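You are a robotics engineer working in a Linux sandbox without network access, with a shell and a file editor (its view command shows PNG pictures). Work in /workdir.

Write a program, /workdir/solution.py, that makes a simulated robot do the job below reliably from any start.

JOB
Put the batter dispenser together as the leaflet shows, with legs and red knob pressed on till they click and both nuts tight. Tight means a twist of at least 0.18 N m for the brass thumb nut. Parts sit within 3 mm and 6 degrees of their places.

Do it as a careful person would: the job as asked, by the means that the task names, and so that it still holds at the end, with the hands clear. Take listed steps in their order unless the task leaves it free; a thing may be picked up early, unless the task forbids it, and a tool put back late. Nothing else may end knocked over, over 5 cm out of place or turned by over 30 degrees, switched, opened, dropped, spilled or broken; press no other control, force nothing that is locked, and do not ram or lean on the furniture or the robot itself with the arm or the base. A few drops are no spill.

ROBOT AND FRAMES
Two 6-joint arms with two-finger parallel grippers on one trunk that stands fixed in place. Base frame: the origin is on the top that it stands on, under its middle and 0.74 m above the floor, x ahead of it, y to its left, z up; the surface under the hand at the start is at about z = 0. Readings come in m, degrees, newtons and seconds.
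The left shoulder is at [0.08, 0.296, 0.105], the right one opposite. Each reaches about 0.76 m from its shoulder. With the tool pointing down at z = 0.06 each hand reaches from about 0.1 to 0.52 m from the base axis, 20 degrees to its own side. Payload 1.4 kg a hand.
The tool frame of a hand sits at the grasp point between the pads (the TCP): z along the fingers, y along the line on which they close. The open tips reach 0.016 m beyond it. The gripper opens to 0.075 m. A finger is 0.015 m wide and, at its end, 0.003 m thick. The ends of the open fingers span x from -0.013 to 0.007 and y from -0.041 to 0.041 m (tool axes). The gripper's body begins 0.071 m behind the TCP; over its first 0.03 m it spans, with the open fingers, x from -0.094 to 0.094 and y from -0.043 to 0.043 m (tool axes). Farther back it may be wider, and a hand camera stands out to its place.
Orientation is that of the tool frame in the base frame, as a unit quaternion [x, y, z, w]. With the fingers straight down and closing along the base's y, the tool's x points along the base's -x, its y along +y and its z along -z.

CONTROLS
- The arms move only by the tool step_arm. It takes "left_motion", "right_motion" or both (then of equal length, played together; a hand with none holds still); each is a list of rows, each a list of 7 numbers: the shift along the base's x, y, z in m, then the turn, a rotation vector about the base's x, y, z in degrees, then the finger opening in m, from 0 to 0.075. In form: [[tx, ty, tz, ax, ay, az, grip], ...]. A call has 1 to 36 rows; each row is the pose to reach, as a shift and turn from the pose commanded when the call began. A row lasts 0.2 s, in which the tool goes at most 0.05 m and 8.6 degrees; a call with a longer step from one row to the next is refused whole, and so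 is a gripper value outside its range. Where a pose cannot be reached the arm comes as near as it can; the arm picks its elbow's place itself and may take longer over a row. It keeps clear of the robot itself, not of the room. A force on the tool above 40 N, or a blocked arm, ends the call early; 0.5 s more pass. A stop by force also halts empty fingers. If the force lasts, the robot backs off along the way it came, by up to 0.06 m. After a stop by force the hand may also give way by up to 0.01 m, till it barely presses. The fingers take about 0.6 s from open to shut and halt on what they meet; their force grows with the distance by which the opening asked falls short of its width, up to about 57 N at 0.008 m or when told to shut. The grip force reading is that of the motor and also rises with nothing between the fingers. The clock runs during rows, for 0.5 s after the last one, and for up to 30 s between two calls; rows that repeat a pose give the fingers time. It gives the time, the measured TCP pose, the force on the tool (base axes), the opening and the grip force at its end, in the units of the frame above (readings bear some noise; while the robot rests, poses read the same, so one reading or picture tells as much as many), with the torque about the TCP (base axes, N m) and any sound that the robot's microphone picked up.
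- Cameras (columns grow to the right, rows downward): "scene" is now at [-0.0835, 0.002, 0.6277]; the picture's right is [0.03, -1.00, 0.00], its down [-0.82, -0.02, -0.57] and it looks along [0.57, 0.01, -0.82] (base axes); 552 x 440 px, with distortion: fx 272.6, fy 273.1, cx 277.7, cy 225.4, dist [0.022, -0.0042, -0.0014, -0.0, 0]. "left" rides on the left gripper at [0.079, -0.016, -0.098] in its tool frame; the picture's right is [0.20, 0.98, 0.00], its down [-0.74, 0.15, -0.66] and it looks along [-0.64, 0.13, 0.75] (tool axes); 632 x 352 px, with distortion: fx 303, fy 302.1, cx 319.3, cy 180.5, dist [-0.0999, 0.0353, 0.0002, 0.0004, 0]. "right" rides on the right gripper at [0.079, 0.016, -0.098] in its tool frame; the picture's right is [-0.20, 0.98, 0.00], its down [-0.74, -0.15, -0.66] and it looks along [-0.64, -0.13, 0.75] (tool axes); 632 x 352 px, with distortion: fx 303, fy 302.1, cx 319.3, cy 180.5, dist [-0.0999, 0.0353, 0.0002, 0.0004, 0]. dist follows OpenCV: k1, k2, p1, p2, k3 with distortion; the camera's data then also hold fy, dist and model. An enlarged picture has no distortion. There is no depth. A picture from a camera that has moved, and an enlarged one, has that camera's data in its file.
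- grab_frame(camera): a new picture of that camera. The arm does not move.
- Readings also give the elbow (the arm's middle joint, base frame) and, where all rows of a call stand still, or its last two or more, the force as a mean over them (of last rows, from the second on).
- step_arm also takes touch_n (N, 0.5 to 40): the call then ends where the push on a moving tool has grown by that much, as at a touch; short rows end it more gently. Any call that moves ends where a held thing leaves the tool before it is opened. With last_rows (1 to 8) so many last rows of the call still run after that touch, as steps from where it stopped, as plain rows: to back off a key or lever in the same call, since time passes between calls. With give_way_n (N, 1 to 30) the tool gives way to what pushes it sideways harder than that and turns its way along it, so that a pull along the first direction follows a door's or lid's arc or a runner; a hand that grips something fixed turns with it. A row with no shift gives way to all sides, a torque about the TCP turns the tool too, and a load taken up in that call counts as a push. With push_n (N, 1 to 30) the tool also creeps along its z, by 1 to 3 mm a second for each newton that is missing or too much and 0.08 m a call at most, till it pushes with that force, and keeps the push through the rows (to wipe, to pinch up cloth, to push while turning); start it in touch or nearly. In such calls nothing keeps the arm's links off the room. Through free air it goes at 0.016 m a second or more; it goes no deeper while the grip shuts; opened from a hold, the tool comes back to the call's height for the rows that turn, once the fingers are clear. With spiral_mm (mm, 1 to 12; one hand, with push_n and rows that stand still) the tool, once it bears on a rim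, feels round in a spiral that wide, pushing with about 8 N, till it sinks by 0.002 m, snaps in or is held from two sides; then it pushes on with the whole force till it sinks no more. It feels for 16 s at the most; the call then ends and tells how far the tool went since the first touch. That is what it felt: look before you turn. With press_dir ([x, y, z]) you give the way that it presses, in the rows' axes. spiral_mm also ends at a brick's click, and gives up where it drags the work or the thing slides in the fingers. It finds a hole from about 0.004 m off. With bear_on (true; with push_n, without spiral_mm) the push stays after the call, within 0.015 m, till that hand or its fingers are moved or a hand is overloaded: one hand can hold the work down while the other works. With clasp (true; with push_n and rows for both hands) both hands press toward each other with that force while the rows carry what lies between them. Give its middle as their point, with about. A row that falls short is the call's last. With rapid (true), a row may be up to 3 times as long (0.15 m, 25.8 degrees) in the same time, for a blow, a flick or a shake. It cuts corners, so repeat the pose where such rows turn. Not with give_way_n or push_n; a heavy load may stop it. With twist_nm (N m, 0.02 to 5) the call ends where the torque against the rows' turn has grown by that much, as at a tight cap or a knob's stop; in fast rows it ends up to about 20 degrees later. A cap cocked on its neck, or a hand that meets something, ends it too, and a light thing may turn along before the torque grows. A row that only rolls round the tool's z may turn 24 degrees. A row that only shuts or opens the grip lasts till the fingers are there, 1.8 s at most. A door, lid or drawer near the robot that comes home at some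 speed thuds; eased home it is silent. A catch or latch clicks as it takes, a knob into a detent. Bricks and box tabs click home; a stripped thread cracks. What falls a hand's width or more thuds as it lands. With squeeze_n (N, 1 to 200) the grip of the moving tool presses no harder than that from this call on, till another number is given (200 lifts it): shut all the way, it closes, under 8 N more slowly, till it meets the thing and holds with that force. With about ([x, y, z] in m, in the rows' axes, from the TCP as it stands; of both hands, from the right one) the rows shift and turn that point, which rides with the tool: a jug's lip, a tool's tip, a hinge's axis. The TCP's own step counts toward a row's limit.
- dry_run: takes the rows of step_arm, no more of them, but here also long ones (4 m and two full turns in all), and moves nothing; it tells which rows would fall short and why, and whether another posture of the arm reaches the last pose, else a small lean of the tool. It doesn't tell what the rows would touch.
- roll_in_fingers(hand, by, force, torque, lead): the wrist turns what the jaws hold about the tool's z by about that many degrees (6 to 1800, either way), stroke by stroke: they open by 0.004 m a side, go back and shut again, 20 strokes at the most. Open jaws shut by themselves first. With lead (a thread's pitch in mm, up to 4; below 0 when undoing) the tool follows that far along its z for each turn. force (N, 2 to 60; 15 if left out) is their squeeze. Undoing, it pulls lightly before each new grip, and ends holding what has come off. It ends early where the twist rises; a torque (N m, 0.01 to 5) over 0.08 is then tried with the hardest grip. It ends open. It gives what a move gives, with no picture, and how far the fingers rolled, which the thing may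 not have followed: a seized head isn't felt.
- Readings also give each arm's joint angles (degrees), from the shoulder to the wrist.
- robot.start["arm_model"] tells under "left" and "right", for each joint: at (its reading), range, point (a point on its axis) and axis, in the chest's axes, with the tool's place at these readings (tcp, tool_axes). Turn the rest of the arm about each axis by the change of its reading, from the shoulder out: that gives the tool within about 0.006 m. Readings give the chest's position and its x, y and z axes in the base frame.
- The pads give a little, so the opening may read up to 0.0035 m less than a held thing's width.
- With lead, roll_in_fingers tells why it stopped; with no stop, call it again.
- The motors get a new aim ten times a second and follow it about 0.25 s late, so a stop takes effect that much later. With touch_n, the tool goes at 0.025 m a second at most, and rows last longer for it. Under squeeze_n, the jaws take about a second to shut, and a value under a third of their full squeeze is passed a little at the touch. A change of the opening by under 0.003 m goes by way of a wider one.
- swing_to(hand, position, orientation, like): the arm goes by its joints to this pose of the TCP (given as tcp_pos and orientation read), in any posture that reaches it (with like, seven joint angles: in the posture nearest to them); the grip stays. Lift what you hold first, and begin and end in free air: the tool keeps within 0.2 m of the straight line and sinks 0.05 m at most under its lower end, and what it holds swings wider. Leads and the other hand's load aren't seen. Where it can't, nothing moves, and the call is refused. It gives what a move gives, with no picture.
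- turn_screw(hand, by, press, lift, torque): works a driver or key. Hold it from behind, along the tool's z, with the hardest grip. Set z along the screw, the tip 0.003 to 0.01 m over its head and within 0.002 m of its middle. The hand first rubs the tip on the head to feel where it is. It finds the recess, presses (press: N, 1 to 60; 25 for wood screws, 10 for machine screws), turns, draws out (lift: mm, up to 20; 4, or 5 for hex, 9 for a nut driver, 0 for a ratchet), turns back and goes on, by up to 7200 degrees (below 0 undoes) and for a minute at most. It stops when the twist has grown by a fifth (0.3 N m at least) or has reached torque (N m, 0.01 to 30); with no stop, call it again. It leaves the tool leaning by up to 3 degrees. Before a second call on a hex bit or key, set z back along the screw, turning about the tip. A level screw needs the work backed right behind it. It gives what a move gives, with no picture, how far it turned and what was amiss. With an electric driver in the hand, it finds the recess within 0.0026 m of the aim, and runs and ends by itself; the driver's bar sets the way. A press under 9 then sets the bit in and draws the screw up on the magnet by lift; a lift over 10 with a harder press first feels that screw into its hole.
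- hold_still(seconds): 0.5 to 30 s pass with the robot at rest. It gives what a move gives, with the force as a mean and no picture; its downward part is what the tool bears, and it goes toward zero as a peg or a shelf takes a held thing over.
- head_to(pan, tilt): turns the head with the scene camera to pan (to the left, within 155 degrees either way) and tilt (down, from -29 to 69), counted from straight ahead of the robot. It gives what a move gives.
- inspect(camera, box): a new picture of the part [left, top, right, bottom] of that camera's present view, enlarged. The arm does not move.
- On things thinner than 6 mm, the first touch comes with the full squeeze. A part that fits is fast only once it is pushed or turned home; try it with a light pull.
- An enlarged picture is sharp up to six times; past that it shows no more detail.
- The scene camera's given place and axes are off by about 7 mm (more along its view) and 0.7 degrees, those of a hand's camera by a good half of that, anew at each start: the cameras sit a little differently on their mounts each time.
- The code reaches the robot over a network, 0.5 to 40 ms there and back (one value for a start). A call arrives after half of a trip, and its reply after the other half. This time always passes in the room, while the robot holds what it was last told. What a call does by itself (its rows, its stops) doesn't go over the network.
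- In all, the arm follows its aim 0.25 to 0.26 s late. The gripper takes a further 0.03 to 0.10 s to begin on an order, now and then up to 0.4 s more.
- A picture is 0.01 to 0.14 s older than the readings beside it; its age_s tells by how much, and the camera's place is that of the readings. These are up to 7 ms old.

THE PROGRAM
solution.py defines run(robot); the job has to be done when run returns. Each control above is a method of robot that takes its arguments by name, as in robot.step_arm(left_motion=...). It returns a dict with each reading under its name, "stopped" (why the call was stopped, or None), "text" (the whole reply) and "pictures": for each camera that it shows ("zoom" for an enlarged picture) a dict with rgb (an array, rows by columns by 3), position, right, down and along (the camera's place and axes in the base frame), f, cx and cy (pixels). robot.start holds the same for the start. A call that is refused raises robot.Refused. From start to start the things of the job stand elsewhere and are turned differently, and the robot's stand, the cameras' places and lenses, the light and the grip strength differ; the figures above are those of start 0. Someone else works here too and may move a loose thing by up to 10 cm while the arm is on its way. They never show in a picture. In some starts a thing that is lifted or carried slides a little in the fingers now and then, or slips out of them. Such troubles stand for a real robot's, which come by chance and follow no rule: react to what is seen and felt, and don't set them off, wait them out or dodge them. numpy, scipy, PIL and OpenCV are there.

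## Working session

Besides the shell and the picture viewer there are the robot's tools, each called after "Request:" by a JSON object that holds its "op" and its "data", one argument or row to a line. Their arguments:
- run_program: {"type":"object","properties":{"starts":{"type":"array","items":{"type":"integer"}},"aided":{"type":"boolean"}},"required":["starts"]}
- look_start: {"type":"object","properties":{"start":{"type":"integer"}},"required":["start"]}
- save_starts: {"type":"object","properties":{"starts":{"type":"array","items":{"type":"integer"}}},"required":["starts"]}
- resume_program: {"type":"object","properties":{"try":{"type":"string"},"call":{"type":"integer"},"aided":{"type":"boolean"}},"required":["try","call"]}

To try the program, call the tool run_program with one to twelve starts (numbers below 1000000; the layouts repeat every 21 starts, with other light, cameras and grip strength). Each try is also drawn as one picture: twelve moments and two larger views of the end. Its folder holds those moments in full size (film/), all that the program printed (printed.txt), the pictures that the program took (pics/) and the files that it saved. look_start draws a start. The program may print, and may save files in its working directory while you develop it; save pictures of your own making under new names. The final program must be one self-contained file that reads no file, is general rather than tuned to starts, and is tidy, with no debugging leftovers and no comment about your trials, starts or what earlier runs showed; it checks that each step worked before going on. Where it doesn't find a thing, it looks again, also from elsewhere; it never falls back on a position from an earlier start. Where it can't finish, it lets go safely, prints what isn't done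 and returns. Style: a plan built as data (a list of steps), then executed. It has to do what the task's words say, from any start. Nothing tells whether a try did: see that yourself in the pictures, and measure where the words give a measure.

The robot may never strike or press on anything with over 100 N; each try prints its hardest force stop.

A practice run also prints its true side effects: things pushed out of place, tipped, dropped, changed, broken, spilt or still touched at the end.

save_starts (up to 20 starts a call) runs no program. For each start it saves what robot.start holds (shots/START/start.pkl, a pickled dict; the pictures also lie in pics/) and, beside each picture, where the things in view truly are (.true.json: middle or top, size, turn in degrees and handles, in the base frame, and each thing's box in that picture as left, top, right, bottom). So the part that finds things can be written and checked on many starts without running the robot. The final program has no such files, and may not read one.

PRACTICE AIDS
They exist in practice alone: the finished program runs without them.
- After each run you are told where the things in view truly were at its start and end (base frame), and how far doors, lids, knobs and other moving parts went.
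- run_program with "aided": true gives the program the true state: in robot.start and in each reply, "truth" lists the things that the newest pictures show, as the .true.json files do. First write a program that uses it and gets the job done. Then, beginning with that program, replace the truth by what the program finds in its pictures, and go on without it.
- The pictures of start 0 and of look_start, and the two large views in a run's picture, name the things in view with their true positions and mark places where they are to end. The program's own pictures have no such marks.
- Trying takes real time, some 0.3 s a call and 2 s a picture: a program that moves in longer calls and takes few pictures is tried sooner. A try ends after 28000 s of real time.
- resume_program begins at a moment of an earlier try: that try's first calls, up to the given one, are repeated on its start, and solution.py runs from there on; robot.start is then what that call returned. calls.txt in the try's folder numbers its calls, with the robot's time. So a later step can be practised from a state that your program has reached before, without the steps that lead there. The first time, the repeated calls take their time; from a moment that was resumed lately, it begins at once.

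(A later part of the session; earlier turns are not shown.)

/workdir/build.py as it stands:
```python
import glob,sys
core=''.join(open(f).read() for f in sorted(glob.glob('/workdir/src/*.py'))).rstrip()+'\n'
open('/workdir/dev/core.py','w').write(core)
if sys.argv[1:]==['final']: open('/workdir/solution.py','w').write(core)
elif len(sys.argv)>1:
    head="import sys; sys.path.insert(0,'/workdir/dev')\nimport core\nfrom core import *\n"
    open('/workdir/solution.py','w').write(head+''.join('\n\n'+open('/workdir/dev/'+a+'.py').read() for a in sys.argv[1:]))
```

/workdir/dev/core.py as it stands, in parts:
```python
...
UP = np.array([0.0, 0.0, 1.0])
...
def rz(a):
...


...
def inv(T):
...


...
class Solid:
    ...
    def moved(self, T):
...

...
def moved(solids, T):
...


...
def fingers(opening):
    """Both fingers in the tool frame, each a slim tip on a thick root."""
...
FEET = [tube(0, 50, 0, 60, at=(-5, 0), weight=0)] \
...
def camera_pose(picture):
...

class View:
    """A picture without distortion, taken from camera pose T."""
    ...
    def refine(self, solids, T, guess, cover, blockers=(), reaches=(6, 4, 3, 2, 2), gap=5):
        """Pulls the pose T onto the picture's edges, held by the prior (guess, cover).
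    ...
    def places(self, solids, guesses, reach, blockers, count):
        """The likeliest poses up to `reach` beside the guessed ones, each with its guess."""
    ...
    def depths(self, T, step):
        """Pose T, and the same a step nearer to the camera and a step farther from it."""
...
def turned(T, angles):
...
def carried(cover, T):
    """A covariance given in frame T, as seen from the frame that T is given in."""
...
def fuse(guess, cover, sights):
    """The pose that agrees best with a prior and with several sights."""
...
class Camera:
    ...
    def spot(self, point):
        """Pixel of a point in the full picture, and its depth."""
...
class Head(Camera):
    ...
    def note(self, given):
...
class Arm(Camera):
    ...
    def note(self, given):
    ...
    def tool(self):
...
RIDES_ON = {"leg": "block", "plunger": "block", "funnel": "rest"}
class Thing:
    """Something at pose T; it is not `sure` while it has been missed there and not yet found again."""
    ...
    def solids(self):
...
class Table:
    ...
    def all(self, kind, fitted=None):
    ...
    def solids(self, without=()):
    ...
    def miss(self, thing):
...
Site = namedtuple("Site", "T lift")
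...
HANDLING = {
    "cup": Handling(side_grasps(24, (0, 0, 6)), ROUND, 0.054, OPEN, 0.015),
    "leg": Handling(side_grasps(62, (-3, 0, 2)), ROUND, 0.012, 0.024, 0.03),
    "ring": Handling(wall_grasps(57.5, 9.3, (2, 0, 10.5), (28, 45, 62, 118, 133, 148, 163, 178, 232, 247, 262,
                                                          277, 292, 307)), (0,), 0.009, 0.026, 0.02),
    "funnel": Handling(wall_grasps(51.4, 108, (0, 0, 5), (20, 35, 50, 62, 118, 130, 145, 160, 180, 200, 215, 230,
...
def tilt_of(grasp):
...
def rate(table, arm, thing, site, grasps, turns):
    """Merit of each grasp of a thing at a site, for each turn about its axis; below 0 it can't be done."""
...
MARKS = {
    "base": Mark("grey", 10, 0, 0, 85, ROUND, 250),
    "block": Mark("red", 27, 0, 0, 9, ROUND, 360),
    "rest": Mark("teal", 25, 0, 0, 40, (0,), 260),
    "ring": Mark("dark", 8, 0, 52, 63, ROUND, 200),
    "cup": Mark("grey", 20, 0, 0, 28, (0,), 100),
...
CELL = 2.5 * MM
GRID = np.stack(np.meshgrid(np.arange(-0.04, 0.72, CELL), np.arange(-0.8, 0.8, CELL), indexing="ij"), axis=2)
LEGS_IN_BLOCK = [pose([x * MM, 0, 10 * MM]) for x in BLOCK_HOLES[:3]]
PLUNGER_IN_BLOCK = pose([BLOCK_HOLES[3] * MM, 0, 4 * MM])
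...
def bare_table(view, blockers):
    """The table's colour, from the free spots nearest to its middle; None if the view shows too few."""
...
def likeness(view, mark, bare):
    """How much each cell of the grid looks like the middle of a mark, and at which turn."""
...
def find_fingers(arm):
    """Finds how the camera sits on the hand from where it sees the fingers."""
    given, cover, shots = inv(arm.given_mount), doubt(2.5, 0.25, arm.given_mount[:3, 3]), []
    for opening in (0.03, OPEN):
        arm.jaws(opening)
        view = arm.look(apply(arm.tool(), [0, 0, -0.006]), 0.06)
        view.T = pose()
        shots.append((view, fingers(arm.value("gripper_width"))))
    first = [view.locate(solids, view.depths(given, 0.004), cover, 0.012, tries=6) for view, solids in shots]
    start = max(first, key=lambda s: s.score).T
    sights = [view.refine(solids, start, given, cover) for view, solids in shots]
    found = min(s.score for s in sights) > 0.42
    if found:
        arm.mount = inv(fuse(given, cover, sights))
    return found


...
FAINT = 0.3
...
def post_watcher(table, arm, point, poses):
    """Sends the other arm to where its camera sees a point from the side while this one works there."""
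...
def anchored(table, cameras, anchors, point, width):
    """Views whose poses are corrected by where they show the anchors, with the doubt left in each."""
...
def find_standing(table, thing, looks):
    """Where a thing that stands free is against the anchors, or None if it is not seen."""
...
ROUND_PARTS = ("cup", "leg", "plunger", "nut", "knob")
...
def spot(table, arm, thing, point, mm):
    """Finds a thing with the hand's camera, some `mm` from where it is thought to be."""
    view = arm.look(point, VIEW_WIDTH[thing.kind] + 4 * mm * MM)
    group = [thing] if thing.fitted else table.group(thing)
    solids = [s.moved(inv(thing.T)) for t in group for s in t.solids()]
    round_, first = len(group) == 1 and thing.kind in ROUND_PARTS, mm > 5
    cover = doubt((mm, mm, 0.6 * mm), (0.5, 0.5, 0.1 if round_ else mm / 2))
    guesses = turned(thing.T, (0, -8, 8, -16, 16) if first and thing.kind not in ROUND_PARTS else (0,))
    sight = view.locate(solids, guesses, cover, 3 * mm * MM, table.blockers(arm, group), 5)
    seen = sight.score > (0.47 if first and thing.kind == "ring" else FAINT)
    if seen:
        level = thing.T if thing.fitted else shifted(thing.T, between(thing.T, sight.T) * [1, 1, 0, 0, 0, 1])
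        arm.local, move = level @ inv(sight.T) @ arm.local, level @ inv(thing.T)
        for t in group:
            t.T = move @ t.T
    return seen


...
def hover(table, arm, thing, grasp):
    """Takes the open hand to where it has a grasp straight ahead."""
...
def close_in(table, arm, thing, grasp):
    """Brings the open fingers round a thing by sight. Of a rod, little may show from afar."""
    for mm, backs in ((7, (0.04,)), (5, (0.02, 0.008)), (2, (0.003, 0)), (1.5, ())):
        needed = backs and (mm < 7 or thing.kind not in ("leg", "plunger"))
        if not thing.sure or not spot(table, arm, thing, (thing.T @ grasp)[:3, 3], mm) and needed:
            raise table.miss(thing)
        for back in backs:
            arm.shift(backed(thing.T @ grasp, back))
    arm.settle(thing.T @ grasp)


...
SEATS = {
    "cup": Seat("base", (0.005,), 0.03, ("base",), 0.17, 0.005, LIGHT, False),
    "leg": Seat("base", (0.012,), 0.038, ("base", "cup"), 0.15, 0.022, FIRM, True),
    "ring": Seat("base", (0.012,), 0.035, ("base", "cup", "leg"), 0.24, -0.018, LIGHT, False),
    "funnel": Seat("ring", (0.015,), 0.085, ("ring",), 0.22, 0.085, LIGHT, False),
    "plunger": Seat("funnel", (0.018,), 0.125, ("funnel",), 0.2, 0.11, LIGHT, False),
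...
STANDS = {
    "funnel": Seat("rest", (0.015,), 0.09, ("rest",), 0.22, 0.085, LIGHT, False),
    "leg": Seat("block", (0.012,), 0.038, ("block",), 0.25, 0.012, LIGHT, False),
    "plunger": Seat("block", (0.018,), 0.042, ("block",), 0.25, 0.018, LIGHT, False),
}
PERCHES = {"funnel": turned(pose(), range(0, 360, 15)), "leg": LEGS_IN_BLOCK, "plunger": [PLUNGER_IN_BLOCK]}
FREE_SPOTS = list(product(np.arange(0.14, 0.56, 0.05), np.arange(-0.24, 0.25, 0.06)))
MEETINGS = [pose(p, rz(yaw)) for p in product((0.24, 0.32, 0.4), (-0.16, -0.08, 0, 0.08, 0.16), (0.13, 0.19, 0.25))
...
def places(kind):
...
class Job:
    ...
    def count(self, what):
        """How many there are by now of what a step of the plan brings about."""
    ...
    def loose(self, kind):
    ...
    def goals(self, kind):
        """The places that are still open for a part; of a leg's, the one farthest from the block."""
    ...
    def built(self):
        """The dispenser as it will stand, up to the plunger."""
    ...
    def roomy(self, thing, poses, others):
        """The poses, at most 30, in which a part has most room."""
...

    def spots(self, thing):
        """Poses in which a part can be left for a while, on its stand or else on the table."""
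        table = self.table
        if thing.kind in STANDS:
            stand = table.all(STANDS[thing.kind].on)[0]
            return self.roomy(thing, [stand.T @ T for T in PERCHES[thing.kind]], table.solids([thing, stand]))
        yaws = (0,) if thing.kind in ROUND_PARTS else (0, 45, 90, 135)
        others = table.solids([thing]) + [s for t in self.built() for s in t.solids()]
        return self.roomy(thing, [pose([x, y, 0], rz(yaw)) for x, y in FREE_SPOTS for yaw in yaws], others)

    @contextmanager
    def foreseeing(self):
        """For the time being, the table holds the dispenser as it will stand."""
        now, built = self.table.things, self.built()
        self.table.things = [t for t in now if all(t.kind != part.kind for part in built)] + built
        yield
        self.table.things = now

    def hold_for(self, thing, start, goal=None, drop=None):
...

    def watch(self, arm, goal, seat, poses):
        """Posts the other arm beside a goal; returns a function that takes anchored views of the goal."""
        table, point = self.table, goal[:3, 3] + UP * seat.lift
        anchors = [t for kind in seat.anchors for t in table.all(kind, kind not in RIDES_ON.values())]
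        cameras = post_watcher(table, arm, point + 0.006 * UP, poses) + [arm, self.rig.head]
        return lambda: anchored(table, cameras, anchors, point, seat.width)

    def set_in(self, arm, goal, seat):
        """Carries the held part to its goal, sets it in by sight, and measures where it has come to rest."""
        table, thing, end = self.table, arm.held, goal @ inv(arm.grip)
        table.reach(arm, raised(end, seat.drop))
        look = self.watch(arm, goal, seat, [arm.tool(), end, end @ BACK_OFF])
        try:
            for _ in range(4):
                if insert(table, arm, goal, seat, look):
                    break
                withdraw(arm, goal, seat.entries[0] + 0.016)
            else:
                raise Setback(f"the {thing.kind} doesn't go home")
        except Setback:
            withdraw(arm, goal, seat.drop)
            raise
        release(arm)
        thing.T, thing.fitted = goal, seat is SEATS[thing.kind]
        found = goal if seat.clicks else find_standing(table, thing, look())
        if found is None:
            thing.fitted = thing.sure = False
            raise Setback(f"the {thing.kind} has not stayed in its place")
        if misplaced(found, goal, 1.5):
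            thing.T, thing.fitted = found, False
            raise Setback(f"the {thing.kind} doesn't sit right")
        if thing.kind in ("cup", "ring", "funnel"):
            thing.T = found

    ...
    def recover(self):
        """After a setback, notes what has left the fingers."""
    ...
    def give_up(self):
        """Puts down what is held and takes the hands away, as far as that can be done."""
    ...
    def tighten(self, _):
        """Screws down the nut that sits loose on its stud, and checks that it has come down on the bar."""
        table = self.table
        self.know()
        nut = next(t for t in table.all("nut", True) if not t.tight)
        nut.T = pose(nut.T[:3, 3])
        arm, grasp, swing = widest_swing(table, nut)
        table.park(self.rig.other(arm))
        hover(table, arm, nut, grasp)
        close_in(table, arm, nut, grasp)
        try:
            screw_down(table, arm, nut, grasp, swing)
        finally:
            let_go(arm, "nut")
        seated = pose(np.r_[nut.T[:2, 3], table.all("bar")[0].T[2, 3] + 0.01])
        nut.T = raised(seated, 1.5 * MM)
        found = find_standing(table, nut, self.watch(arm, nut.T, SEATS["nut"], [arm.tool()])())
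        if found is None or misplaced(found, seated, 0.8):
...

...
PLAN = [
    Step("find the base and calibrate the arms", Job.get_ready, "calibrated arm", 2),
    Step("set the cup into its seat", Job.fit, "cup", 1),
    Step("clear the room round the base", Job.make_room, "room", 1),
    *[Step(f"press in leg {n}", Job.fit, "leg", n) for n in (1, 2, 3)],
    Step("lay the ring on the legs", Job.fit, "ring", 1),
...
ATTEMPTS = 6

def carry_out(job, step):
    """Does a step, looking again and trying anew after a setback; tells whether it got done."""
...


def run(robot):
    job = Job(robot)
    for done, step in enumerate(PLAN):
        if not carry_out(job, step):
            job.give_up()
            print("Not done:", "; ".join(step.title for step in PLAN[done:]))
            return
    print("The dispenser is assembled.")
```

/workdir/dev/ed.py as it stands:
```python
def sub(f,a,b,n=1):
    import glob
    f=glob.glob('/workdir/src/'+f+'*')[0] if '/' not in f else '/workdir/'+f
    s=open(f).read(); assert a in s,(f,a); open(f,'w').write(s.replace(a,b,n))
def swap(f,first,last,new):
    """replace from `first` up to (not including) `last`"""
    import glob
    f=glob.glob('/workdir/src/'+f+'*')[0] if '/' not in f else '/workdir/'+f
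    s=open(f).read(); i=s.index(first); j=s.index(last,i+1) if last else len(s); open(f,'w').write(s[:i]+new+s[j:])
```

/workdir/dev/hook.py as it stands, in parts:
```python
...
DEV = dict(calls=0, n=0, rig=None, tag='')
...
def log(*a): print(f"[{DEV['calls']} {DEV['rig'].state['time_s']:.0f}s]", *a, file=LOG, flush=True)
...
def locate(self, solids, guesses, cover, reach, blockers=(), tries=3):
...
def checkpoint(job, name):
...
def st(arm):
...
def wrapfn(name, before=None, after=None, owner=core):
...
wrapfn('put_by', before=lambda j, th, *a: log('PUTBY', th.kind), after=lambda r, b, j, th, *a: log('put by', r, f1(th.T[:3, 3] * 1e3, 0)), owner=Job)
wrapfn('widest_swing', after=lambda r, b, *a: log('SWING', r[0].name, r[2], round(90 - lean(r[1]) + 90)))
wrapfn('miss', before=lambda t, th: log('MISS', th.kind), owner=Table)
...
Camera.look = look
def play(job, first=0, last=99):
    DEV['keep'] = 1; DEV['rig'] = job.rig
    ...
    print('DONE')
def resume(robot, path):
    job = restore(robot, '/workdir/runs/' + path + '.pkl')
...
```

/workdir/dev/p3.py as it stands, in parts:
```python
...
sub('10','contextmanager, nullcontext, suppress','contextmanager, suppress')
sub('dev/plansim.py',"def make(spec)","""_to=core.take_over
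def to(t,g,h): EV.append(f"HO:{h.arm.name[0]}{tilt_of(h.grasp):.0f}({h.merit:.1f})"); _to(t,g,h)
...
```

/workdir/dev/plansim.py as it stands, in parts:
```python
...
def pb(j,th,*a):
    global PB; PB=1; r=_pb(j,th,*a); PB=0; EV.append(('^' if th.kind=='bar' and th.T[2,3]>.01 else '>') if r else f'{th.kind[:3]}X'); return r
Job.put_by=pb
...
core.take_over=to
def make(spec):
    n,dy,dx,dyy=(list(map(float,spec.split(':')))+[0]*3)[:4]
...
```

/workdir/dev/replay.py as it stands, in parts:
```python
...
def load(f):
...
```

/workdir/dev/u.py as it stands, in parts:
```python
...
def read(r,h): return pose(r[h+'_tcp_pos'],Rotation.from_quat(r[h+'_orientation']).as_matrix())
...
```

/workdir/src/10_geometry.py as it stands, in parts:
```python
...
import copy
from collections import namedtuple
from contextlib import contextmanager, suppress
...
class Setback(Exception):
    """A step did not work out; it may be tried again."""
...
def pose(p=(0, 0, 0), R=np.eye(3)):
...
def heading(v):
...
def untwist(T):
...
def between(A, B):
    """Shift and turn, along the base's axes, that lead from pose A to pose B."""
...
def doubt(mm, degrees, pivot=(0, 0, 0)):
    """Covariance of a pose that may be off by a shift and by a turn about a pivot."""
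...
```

```bash
cat /tmp/a.txt /tmp/b.txt | cut -c1-170
```

```text
0:70 ok   25s
0:160 ok fun:r45 > bar:r12 >  26s
0:250 ok fun:r54 >  29s
1:70 ok kno:r-24 >  28s
1:160 ok rin:l-24 > fun:r45 > kno:r-24 >  34s
1:250 ok fun:r34 > kno:r-24 >  45s
2:70 ok fun:r45 > barX HO:r54(1.0)  35s
2:160 ok kno:l28 > swl60  23s
2:250 ok bar:r20(0.5) > bar:r49(0.5)  33s
3:70 ok bar:l45 > nut:r-12(0.2) >  66s
3:160 ok barX bar:r-24 > HO:l76(0.9) nut:r-12(0.2) >  82s
3:250 ok fun:r34 > bar:r-24 > nut:r-12(0.2) >  76s
4:70 ok fun:r60 >  23s
4:160 ok rin:l-24(0.5)  15s
4:250 ok bar:l12 >  15s
5:70 ok   22s
5:160 ok   17s
5:250 ok rin:l-24(0.5) fun:r54 >  21s
6:70 ok bar:r45(0.5)  21s
6:160 ok rin:l-24(0.5) fun:r40 > bar:r20 >  29s
6:250 ok fun:r34 > bar:r49(0.5)  34s
7:70 ok barX HO:r60(1.0)  40s
7:160 FAIL12 rin:l12 > fun:r34 > nutX nutX nutX nutX nutX nutX ['no way to carry the nut'] 162s
7:250 ok fun:r49 > barX HO:r60(1.0)  33s
8:70 ok bar:r40(0.4)  26s
8:160 ok fun:r34 >  31s
8:250 ok rin:l-24(0.3) fun:r49 > bar:r12 >  38s
9:70 ok fun:r45 >  30s
9:160 ok bar:l45(0.3)  25s
9:250 ok nut:r49(0.4)  24s
10:70 ok rin:l12 >  28s
10:160 ok fun:r28 > bar:r12 >  26s
10:250 ok fun:r45 >  34s
11:70 ok fun:r49 > bar:r12 >  23s
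11:160 ok rin:l28(0.5) fun:r60 >  27s
11:250 ok bar:r34 >  28s
12:70 ok   32s
12:160 ok fun:r28 >  28s
12:250 ok rin:l20(0.4)  24s
14:70 ok   23s
14:160 ok fun:r45 >  29s
14:250 ok   23s
15:70 ok bar:r28 >  18s
15:160 ok rin:r49(0.3)  17s
15:250 ok bar:r28 >  22s
16:70 ok fun:r60(0.5)  25s
16:160 ok fun:r28 >  25s
16:250 ok   26s
17:70 ok fun:r49(0.5) bar:r12 >  26s
17:160 ok   21s
17:250 ok bar:r12 >  16s
18:70 ok nut:l40 > bar:l12 >  20s
18:160 ok fun:r40 > nut:r45 >  17s
18:250 ok rin:l-24(0.4) fun:r60 > bar:r20 > nut:r45 >  24s
19:70 ok bar:r45 >  18s
19:160 ok bar:r45 >  22s
19:250 ok bar:r45 >  23s
20:70 ok bar:r45(0.5)  24s
20:160 ok fun:l40 >  32s
20:250 ok rin:l34 > bar:r49(0.5)  33s
```

```bash
cd /workdir/dev && cat > t3.py <<'EOF'
from plansim import *
for spec in sys.argv[1:]:
    job=make(spec); tb=job.table; B=tb.all('base')[0].T; print(spec,B[:3,3],heading(B[:3,0]))
    tb.things=[t for t in tb.things if t.kind not in ('leg','ring','funnel','plunger','bar')]+job.built()+[Thing('bar',B@places('bar')[0],True)]
    nut=job.loose('nut')[0]; H=HANDLING['nut']
    for goal in job.goals('nut'):
        for arm in job.rig.arms:
            m=rate(tb,arm,nut,Site(goal,.026),H.grasps,H.turns)
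            print(' ',goal[:2,3],arm.name,' '.join(f'{v:.1f}({(r>0).sum()})' if v>0 else '.' for v,r in zip(m.max(1),m)))
EOF
python3 t3.py 7:160 7 2:160
```

```text
7:160 [0.53 0.08 0.  ] 70.0
  [0.48 0.1 ] left . . . . . . 1.1(6) 1.1(9) 1.1(10) 1.1(11) 1.0(12) 1.0(12) 1.0(12)
  [0.48 0.1 ] right . . . . . . . . . . 1.0(6) 1.0(8) 1.0(10)
  [0.59 0.06] left . . . . . . . . . . 0.9(2) 0.9(6) 0.9(8)
  [0.59 0.06] right . . . . . . . . . . . . 1.0(6)
7 [0.51 0.08 0.  ] -90.0
  [0.57 0.08] left . . . . . . . . . 1.0(4) 1.0(5) 1.0(7) 1.0(9)
  [0.57 0.08] right . . . . . . . . . . . . 0.9(5)
  [0.45 0.08] left . . . . . . 1.1(7) 1.1(9) 1.1(11) 1.1(11) 1.0(11) 1.0(12) 1.0(13)
  [0.45 0.08] right . . . . . . . . 0.3(2) 1.0(6) 1.0(8) 1.0(10) 1.0(12)
2:160 [0.34 0.24 0.  ] -114.00000000000001
  [0.4  0.22] left . . . . . 1.1(7) 1.1(9) 1.1(11) 1.1(11) 1.1(11) 1.0(9) 1.0(9) 0.9(7)
  [0.4  0.22] right . . . . . . . . . . . 0.9(5) 1.0(6)
  [0.28 0.27] left . . . . . 0.4(4) 1.1(6) 1.1(8) 1.0(8) 1.0(8) 1.0(7) 1.0(6) 0.9(4)
  [0.28 0.27] right . . . . . . . . . . . 1.0(5) 1.0(6)
```

```bash
cd /workdir/dev && cat > p4.py <<'EOF'
from ed import *
swap('90','PERCHES =','FREE_SPOTS','''# Poses on a stand in which a part can be left for a while; small parts can be gripped more aslant from there.
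PERCHES = {"funnel": turned(pose(), range(0, 360, 15)), "leg": LEGS_IN_BLOCK, "plunger": [PLUNGER_IN_BLOCK],
           **dict.fromkeys(("nut", "knob"), [pose([x, 0, 0.022]) for x in (-0.048, 0, 0.048)])}
''')
swap('90','    def spots(self','    @contextmanager','''    def spots(self, thing):
        """Poses in which a part can be left for a while, on the table and on its stand."""
        table, found = self.table, []
        if thing.kind not in STANDS:
            yaws = (0,) if thing.kind in ROUND_PARTS else (0, 45, 90, 135)
            others = table.solids([thing]) + [s for t in self.built() for s in t.solids()]
            found += self.roomy(thing, [pose([x, y, 0], rz(yaw)) for x, y in FREE_SPOTS for yaw in yaws], others)
        for stand in table.all(RIDES_ON.get(thing.kind, "block")) if thing.kind in PERCHES else ():
            found += self.roomy(thing, [stand.T @ T for T in PERCHES[thing.kind]], table.solids([thing, stand]))
        return found

''')
sub('90','''        hover(table, arm, nut, grasp)
        close_in(table, arm, nut, grasp)
''','''        hover(table, arm, nut, grasp)
        if find_standing(table, nut, self.views([arm, self.rig.head], nut.T, SEATS["nut"])) is None:
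            nut.fitted = nut.sure = False
            raise Setback("the nut has left its stud")
        close_in(table, arm, nut, grasp)
''')
swap('90','    def watch(self','    def set_in','''    def views(self, cameras, goal, seat):
        anchors = [t for kind in seat.anchors for t in self.table.all(kind, kind not in RIDES_ON.values())]
        return anchored(self.table, cameras, anchors, goal[:3, 3] + UP * seat.lift, seat.width)

    def watch(self, arm, goal, seat, poses):
        """Posts the other arm beside a goal; returns a function that takes anchored views of the goal."""
        watcher = post_watcher(self.table, arm, goal[:3, 3] + UP * (seat.lift + 0.006), poses)
        return lambda: self.views([*watcher, arm, self.rig.head], goal, seat)

''')
swap('90','def carry_out',None,'''def run(robot):
    """Takes the first step that is not done, again and again; after a setback it looks and tries anew."""
    job, attempts = Job(robot), Counter()
    while left := [step for step in PLAN if job.count(step.what) < step.count]:
        step = left[0]
        attempts[step] += 1
        if attempts[step] > ATTEMPTS:
            job.give_up()
            print("Not done:", "; ".join(step.title for step in left))
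            return
        try:
            step.action(job, step.what)
        except Setback as setback:
            print(f"{step.title}: {setback}")
            job.recover()
    print("The dispenser is assembled.")
''')
sub('10','import namedtuple','import Counter, namedtuple')
swap('dev/hook.py','def play(','def resume','''def play(job, last=99):
    DEV['keep'] = 1; DEV['rig'] = job.rig; attempts = Counter()
    while left := [step for step in PLAN[:last] if job.count(step.what) < step.count]:
        step = left[0]; i = PLAN.index(step); attempts[step] += 1
        if attempts[step] == 1: log('STEP', i, step.title)
        if attempts[step] > ATTEMPTS: print('FAILED', i); checkpoint(job, 'fail'); job.give_up(); return
        try: step.action(job, step.what); checkpoint(job, f's{i}')
        except Setback as e: print(i, str(e)[:70]); job.recover(); checkpoint(job, f'x{DEV["calls"]}')
    print('DONE')
''')
sub('dev/hook.py',"wrapfn('widest_swing'","wrapfn('take_over', before=lambda t, g, h: log('TAKEOVER', h.arm.name, f'{h.merit:.2f} {tilt_of(h.grasp):.0f}'), after=lambda r, b, t, g, h: log('taken', st(h.arm)))\nwrapfn('widest_swing'")
sub('dev/plansim.py',"def make(spec)","""def carry_out(job,step):
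    for _ in range(ATTEMPTS):
        if job.count(step.what)<step.count:
            try: step.action(job,step.what)
            except Setback as e: print(f'{step.title}: {e}'); job.recover()
    return job.count(step.what)>=step.count
def make(spec)""")
sub('dev/plansim.py',"th.kind=='bar' and th.T[2,3]>.01","th.kind in('nut','knob') and th.T[2,3]>.01")
EOF
python3 p4.py; cd ..; python3 build.py hook full; python3 tools/names.py | grep -v "unused local"; cd dev; export OMP_NUM_THREADS=1 OPENBLAS_NUM_THREADS=1; (python3 plansim.py route 7:160  > /tmp/a.txt 2>&1 & python3 plansim.py route 20 > /tmp/b.txt 2>&1; wait); cat /tmp/a.txt /tmp/b.txt; cat > t4.py <<'EOF'
from replay import *
# offline check of the new finger fit and the table colour
for a,b in ((12,13),(15,16),(24,25)):
    S=[load(f'/workdir/runs/031_start18/ov/{n:03d}.pkl') for n in (a,b)]; given,cover=S[0][2][-1],S[0][3]
    first=[v.locate(so,v.depths(given,.004),cover,.012,tries=6) for v,so,*_ in S]; start=max(first,key=lambda s:s.score).T
    si=[v.refine(so,start,given,cover) for v,so,*_ in S]
    print([round(s.score,2) for s in first+si],between(given,fuse(given,cover,si))*[1e3,1e3,1e3,1,1,1])
job=pickle.load(open('/workdir/runs/031_start20/s0.pkl','rb'))[0]; arm=job.rig.arms[0]
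j=json.load(open('/workdir/runs/031_start20/pics/231_zoom.json')); j['rgb']=cv2.imread('/workdir/runs/031_start20/pics/231_zoom.png')[...,::-1]
arm.note(camera_pose(j)); v=View(j,arm.pose()); bl=job.table.solids()+FEET+moved(fingers(.075),arm.tool())
bare=bare_table(v,bl); like,_=likeness(v,MARKS['cup'],bare); i=np.unravel_index(like.argmax(),like.shape); print(bare,like.max(),GRID[i],like[int((.23+.04)/CELL)-6:int((.23+.04)/CELL)+6,int(1.427/CELL)-6:int(1.427/CELL)+6].max())
EOF
python3 t4.py
```

```text
unused globals ['THREAD', '_', 'run']
unused methods []
long lines [] lines 2112
7:160 ok rin:l12 > fun:r28 > nut:l12 ^ swr66  94s
20 ok   46s
[np.float64(0.64), np.float64(0.29), np.float64(0.56), np.float64(0.5)] [ 1.72 -1.8  -9.7  -0.22  0.81  0.26]
[np.float64(0.63), np.float64(0.48), np.float64(0.56), np.float64(0.48)] [  1.72  -1.66 -10.05  -0.24   0.77   0.31]
[np.float64(0.62), np.float64(0.49), np.float64(0.54), np.float64(0.48)] [ 1.72 -1.74 -9.81 -0.26  0.8   0.29]
[4.6 0.2 0.3] 0.88255554 [0.21 0.66] 0.4429403
```

```bash
cd /workdir/dev && cat > p5.py <<'EOF'
from ed import *
sub('75','''    given, cover, shots = inv(arm.given_mount), doubt(2.5, 0.25, arm.given_mount[:3, 3]), []''','''    given, cover, shots = inv(arm.given_mount), carried(doubt((2.5, 2.5, 6), 0.25), arm.given_mount), []''')
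sub('75','view.depths(given, 0.004)','view.depths(given, 0.006)')
sub('80','''    seen = sight.score > (0.47 if first and thing.kind == "ring" else FAINT)''','''    seen = sight.score > (0.47 if mm > 10 or first and thing.kind == "ring" else FAINT)''')
sub('80','''    cover = doubt((mm, mm, 0.6 * mm), (0.5, 0.5, 0.1 if round_ else mm / 2))''','''    cover = doubt((mm, mm, min(0.6 * mm, 6)), (0.5, 0.5, 0.1 if round_ else min(mm / 2, 5)))''')
swap('80','    for mm, backs in ((7','        for back in backs','''    for spreads, backs in (((7, 18), (0.04,)), ((5,), (0.02, 0.008)), ((2,), (0.003, 0)), ((1.5,), ())):
        needed = backs and (len(spreads) == 1 or thing.kind not in ("leg", "plunger"))
        seen = thing.sure and any(spot(table, arm, thing, (thing.T @ grasp)[:3, 3], mm) for mm in spreads)
        if not thing.sure or needed and not seen:
            raise table.miss(thing)
''')
EOF
python3 p5.py; cd ..; python3 build.py hook full; cd dev;  cat > t4.py <<'EOF'
from replay import *
import re
for d in sorted(glob.glob('/workdir/runs/031_*')):
  L=open(d+'/log.txt').read().split('STEP 1 ')[0]
  for side in ('left','right'):
    ns=[int(n) for n in re.findall(rf'see (\d+) {side} grp4',L)][:2]
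    S=[load(f'{d}/ov/{n:03d}.pkl') for n in ns]; given=S[0][2][-1]; cover=carried(doubt((2.5,2.5,6),.25),inv(given))
    first=[v.locate(so,v.depths(given,.006),cover,.012,tries=6) for v,so,*_ in S]; start=max(first,key=lambda s:s.score).T
    si=[v.refine(so,start,given,cover) for v,so,*_ in S]
    old=fuse(given,S[0][3],[s[-1] for s in S])
    print(d[-2:],side[0],np.array([s[-1].score for s in S]+[s.score for s in first+si]),untwist(given@inv(fuse(given,cover,si)))*[1e3,1e3,1e3,57,57,57],(untwist(given@inv(old))*1e3)[:3])
EOF
python3 t4.py
```

```text
10 l [0.61 0.54 0.61 0.54 0.61 0.54] [-3.16  2.58  0.78 -0.06  0.14  0.24] [-3.15  2.58  0.76]
10 r [0.44 0.41 0.56 0.53 0.56 0.53] [-0.73  2.16 -8.3  -0.06  0.26 -0.74] [-2.1   1.12 -6.87]
11 l [0.59 0.56 0.59 0.56 0.59 0.56] [ 1.51  0.32 -0.8  -0.18  0.03 -0.17] [ 1.53  0.27 -0.83]
11 r [0.66 0.54 0.66 0.54 0.66 0.54] [-0.6   2.08 -3.26  0.06  0.07  0.1 ] [-0.57  2.12 -3.22]
12 l [0.58 0.52 0.59 0.51 0.58 0.51] [ 1.67  4.4   0.91  0.01 -0.23  0.  ] [1.66 4.41 0.91]
12 r [0.63 0.58 0.61 0.57 0.61 0.57] [-2.11 -5.85 -5.03  0.18  0.07 -0.06] [-2.15 -5.8  -4.96]
14 l [0.63 0.57 0.63 0.56 0.63 0.56] [ 1.65 -2.62  3.09  0.02  0.21  0.01] [ 1.64 -2.63  3.1 ]
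14 r [0.6  0.53 0.6  0.53 0.6  0.53] [-0.71 -1.6   5.04 -0.12  0.02 -0.11] [-0.73 -1.63  5.01]
15 l [0.62 0.56 0.61 0.56 0.61 0.56] [ 3.59 -2.79 -6.44 -0.02  0.03  0.32] [ 3.6  -2.79 -6.4 ]
15 r [0.6  0.54 0.6  0.54 0.6  0.54] [ 2.44 -1.8  -0.66  0.03 -0.27  0.23] [ 2.43 -1.79 -0.64]
17 l [0.66 0.57 0.66 0.57 0.65 0.57] [ 2.59 -5.34 -3.68 -0.05  0.11  0.02] [ 2.6  -5.38 -3.65]
17 r [0.63 0.55 0.62 0.54 0.62 0.54] [-1.52  0.68 -2.26  0.12  0.03 -0.25] [-1.52  0.74 -2.24]
18 l [0.4  0.52 0.65 0.51 0.65 0.51] [-0.    2.35  9.87  0.28 -0.82 -0.27] [0.07 1.97 9.41]
18 r [0.63 0.54 0.63 0.54 0.63 0.54] [-0.47  0.46 -1.47 -0.19  0.01 -0.23] [-0.47  0.44 -1.48]
19 l [0.57 0.54 0.57 0.54 0.57 0.54] [-0.92 -0.39 -0.36  0.01 -0.41  0.15] [-0.91 -0.4  -0.36]
19 r [0.43 0.32 0.6  0.45 0.59 0.45] [ -1.77   1.67 -11.39  -0.19  -0.03  -0.37] [-2.84  1.32 -9.06]
20 l [0.63 0.58 0.63 0.57 0.63 0.57] [ 0.19 -7.68 -2.21  0.15  0.2  -0.44] [ 0.21 -7.67 -2.15]
20 r [0.57 0.55 0.6  0.54 0.59 0.54] [ 3.48 -3.98 -7.17 -0.19  0.21 -0.29] [ 3.4  -3.99 -7.12]
24 l [0.6  0.53 0.61 0.53 0.61 0.53] [-2.72  1.25 -2.09 -0.01 -0.23 -0.43] [-2.74  1.23 -2.1 ]
24 r [0.59 0.55 0.59 0.55 0.59 0.55] [-5.45  2.28 -0.27  0.17  0.02 -0.16] [-5.44  2.33 -0.25]
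25 l [0.59 0.57 0.59 0.57 0.59 0.57] [-0.72 -2.65 -7.77 -0.    0.05  0.01] [-0.71 -2.66 -7.71]
25 r [0.58 0.53 0.58 0.53 0.58 0.53] [ 0.31 -2.54  0.37 -0.09  0.03  0.19] [ 0.29 -2.61  0.36]
30 l [0.6  0.53 0.6  0.53 0.6  0.53] [ 0.21  0.72  1.24 -0.04  0.03  0.28] [0.24 0.72 1.23]
30 r [0.59 0.54 0.59 0.53 0.59 0.53] [-4.51  3.52 -4.7  -0.08  0.43 -0.  ] [-4.54  3.5  -4.7 ]
```

```bash
cd /workdir; ls; wc -l src/*.py; cat solution.py | head -20; nproc
```

```text
__pycache__
build.py
dev
pics
runs
shots
solution.py
src
start0
tools
v
  177 src/10_geometry.py
  245 src/20_shapes.py
  189 src/30_vision.py
  226 src/40_robot.py
  173 src/50_table.py
   85 src/60_grasps.py
  221 src/70_survey.py
   88 src/75_calibrate.py
   80 src/78_measure.py
  248 src/80_skills.py
  381 src/90_plan.py
 2113 total
import sys; sys.path.insert(0,'/workdir/dev')
import core
from core import *


# ---- development hook
import os, pickle, time
np.set_printoptions(precision=2, suppress=True, linewidth=170)
DEV = dict(calls=0, n=0, rig=None, tag='')
os.makedirs('ov', exist_ok=True)
LOG = open('log.txt', 'w')
def log(*a): print(f"[{DEV['calls']} {DEV['rig'].state['time_s']:.0f}s]", *a, file=LOG, flush=True)
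def mm(d): return np.r_[np.asarray(d)[:3] * 1e3, np.asarray(d)[3:]]
def kindof(solids):
    if solids and solids[0].__class__ is Hull and len(solids) > 1 and not any(solids is v for v in SHAPES.values()): return f'grp{len(solids)}'
    for k, v in SHAPES.items():
        if solids is v: return k
    return f'{len(solids)}solids'
_call = Rig.call
def call(self, control, **a):
2
```

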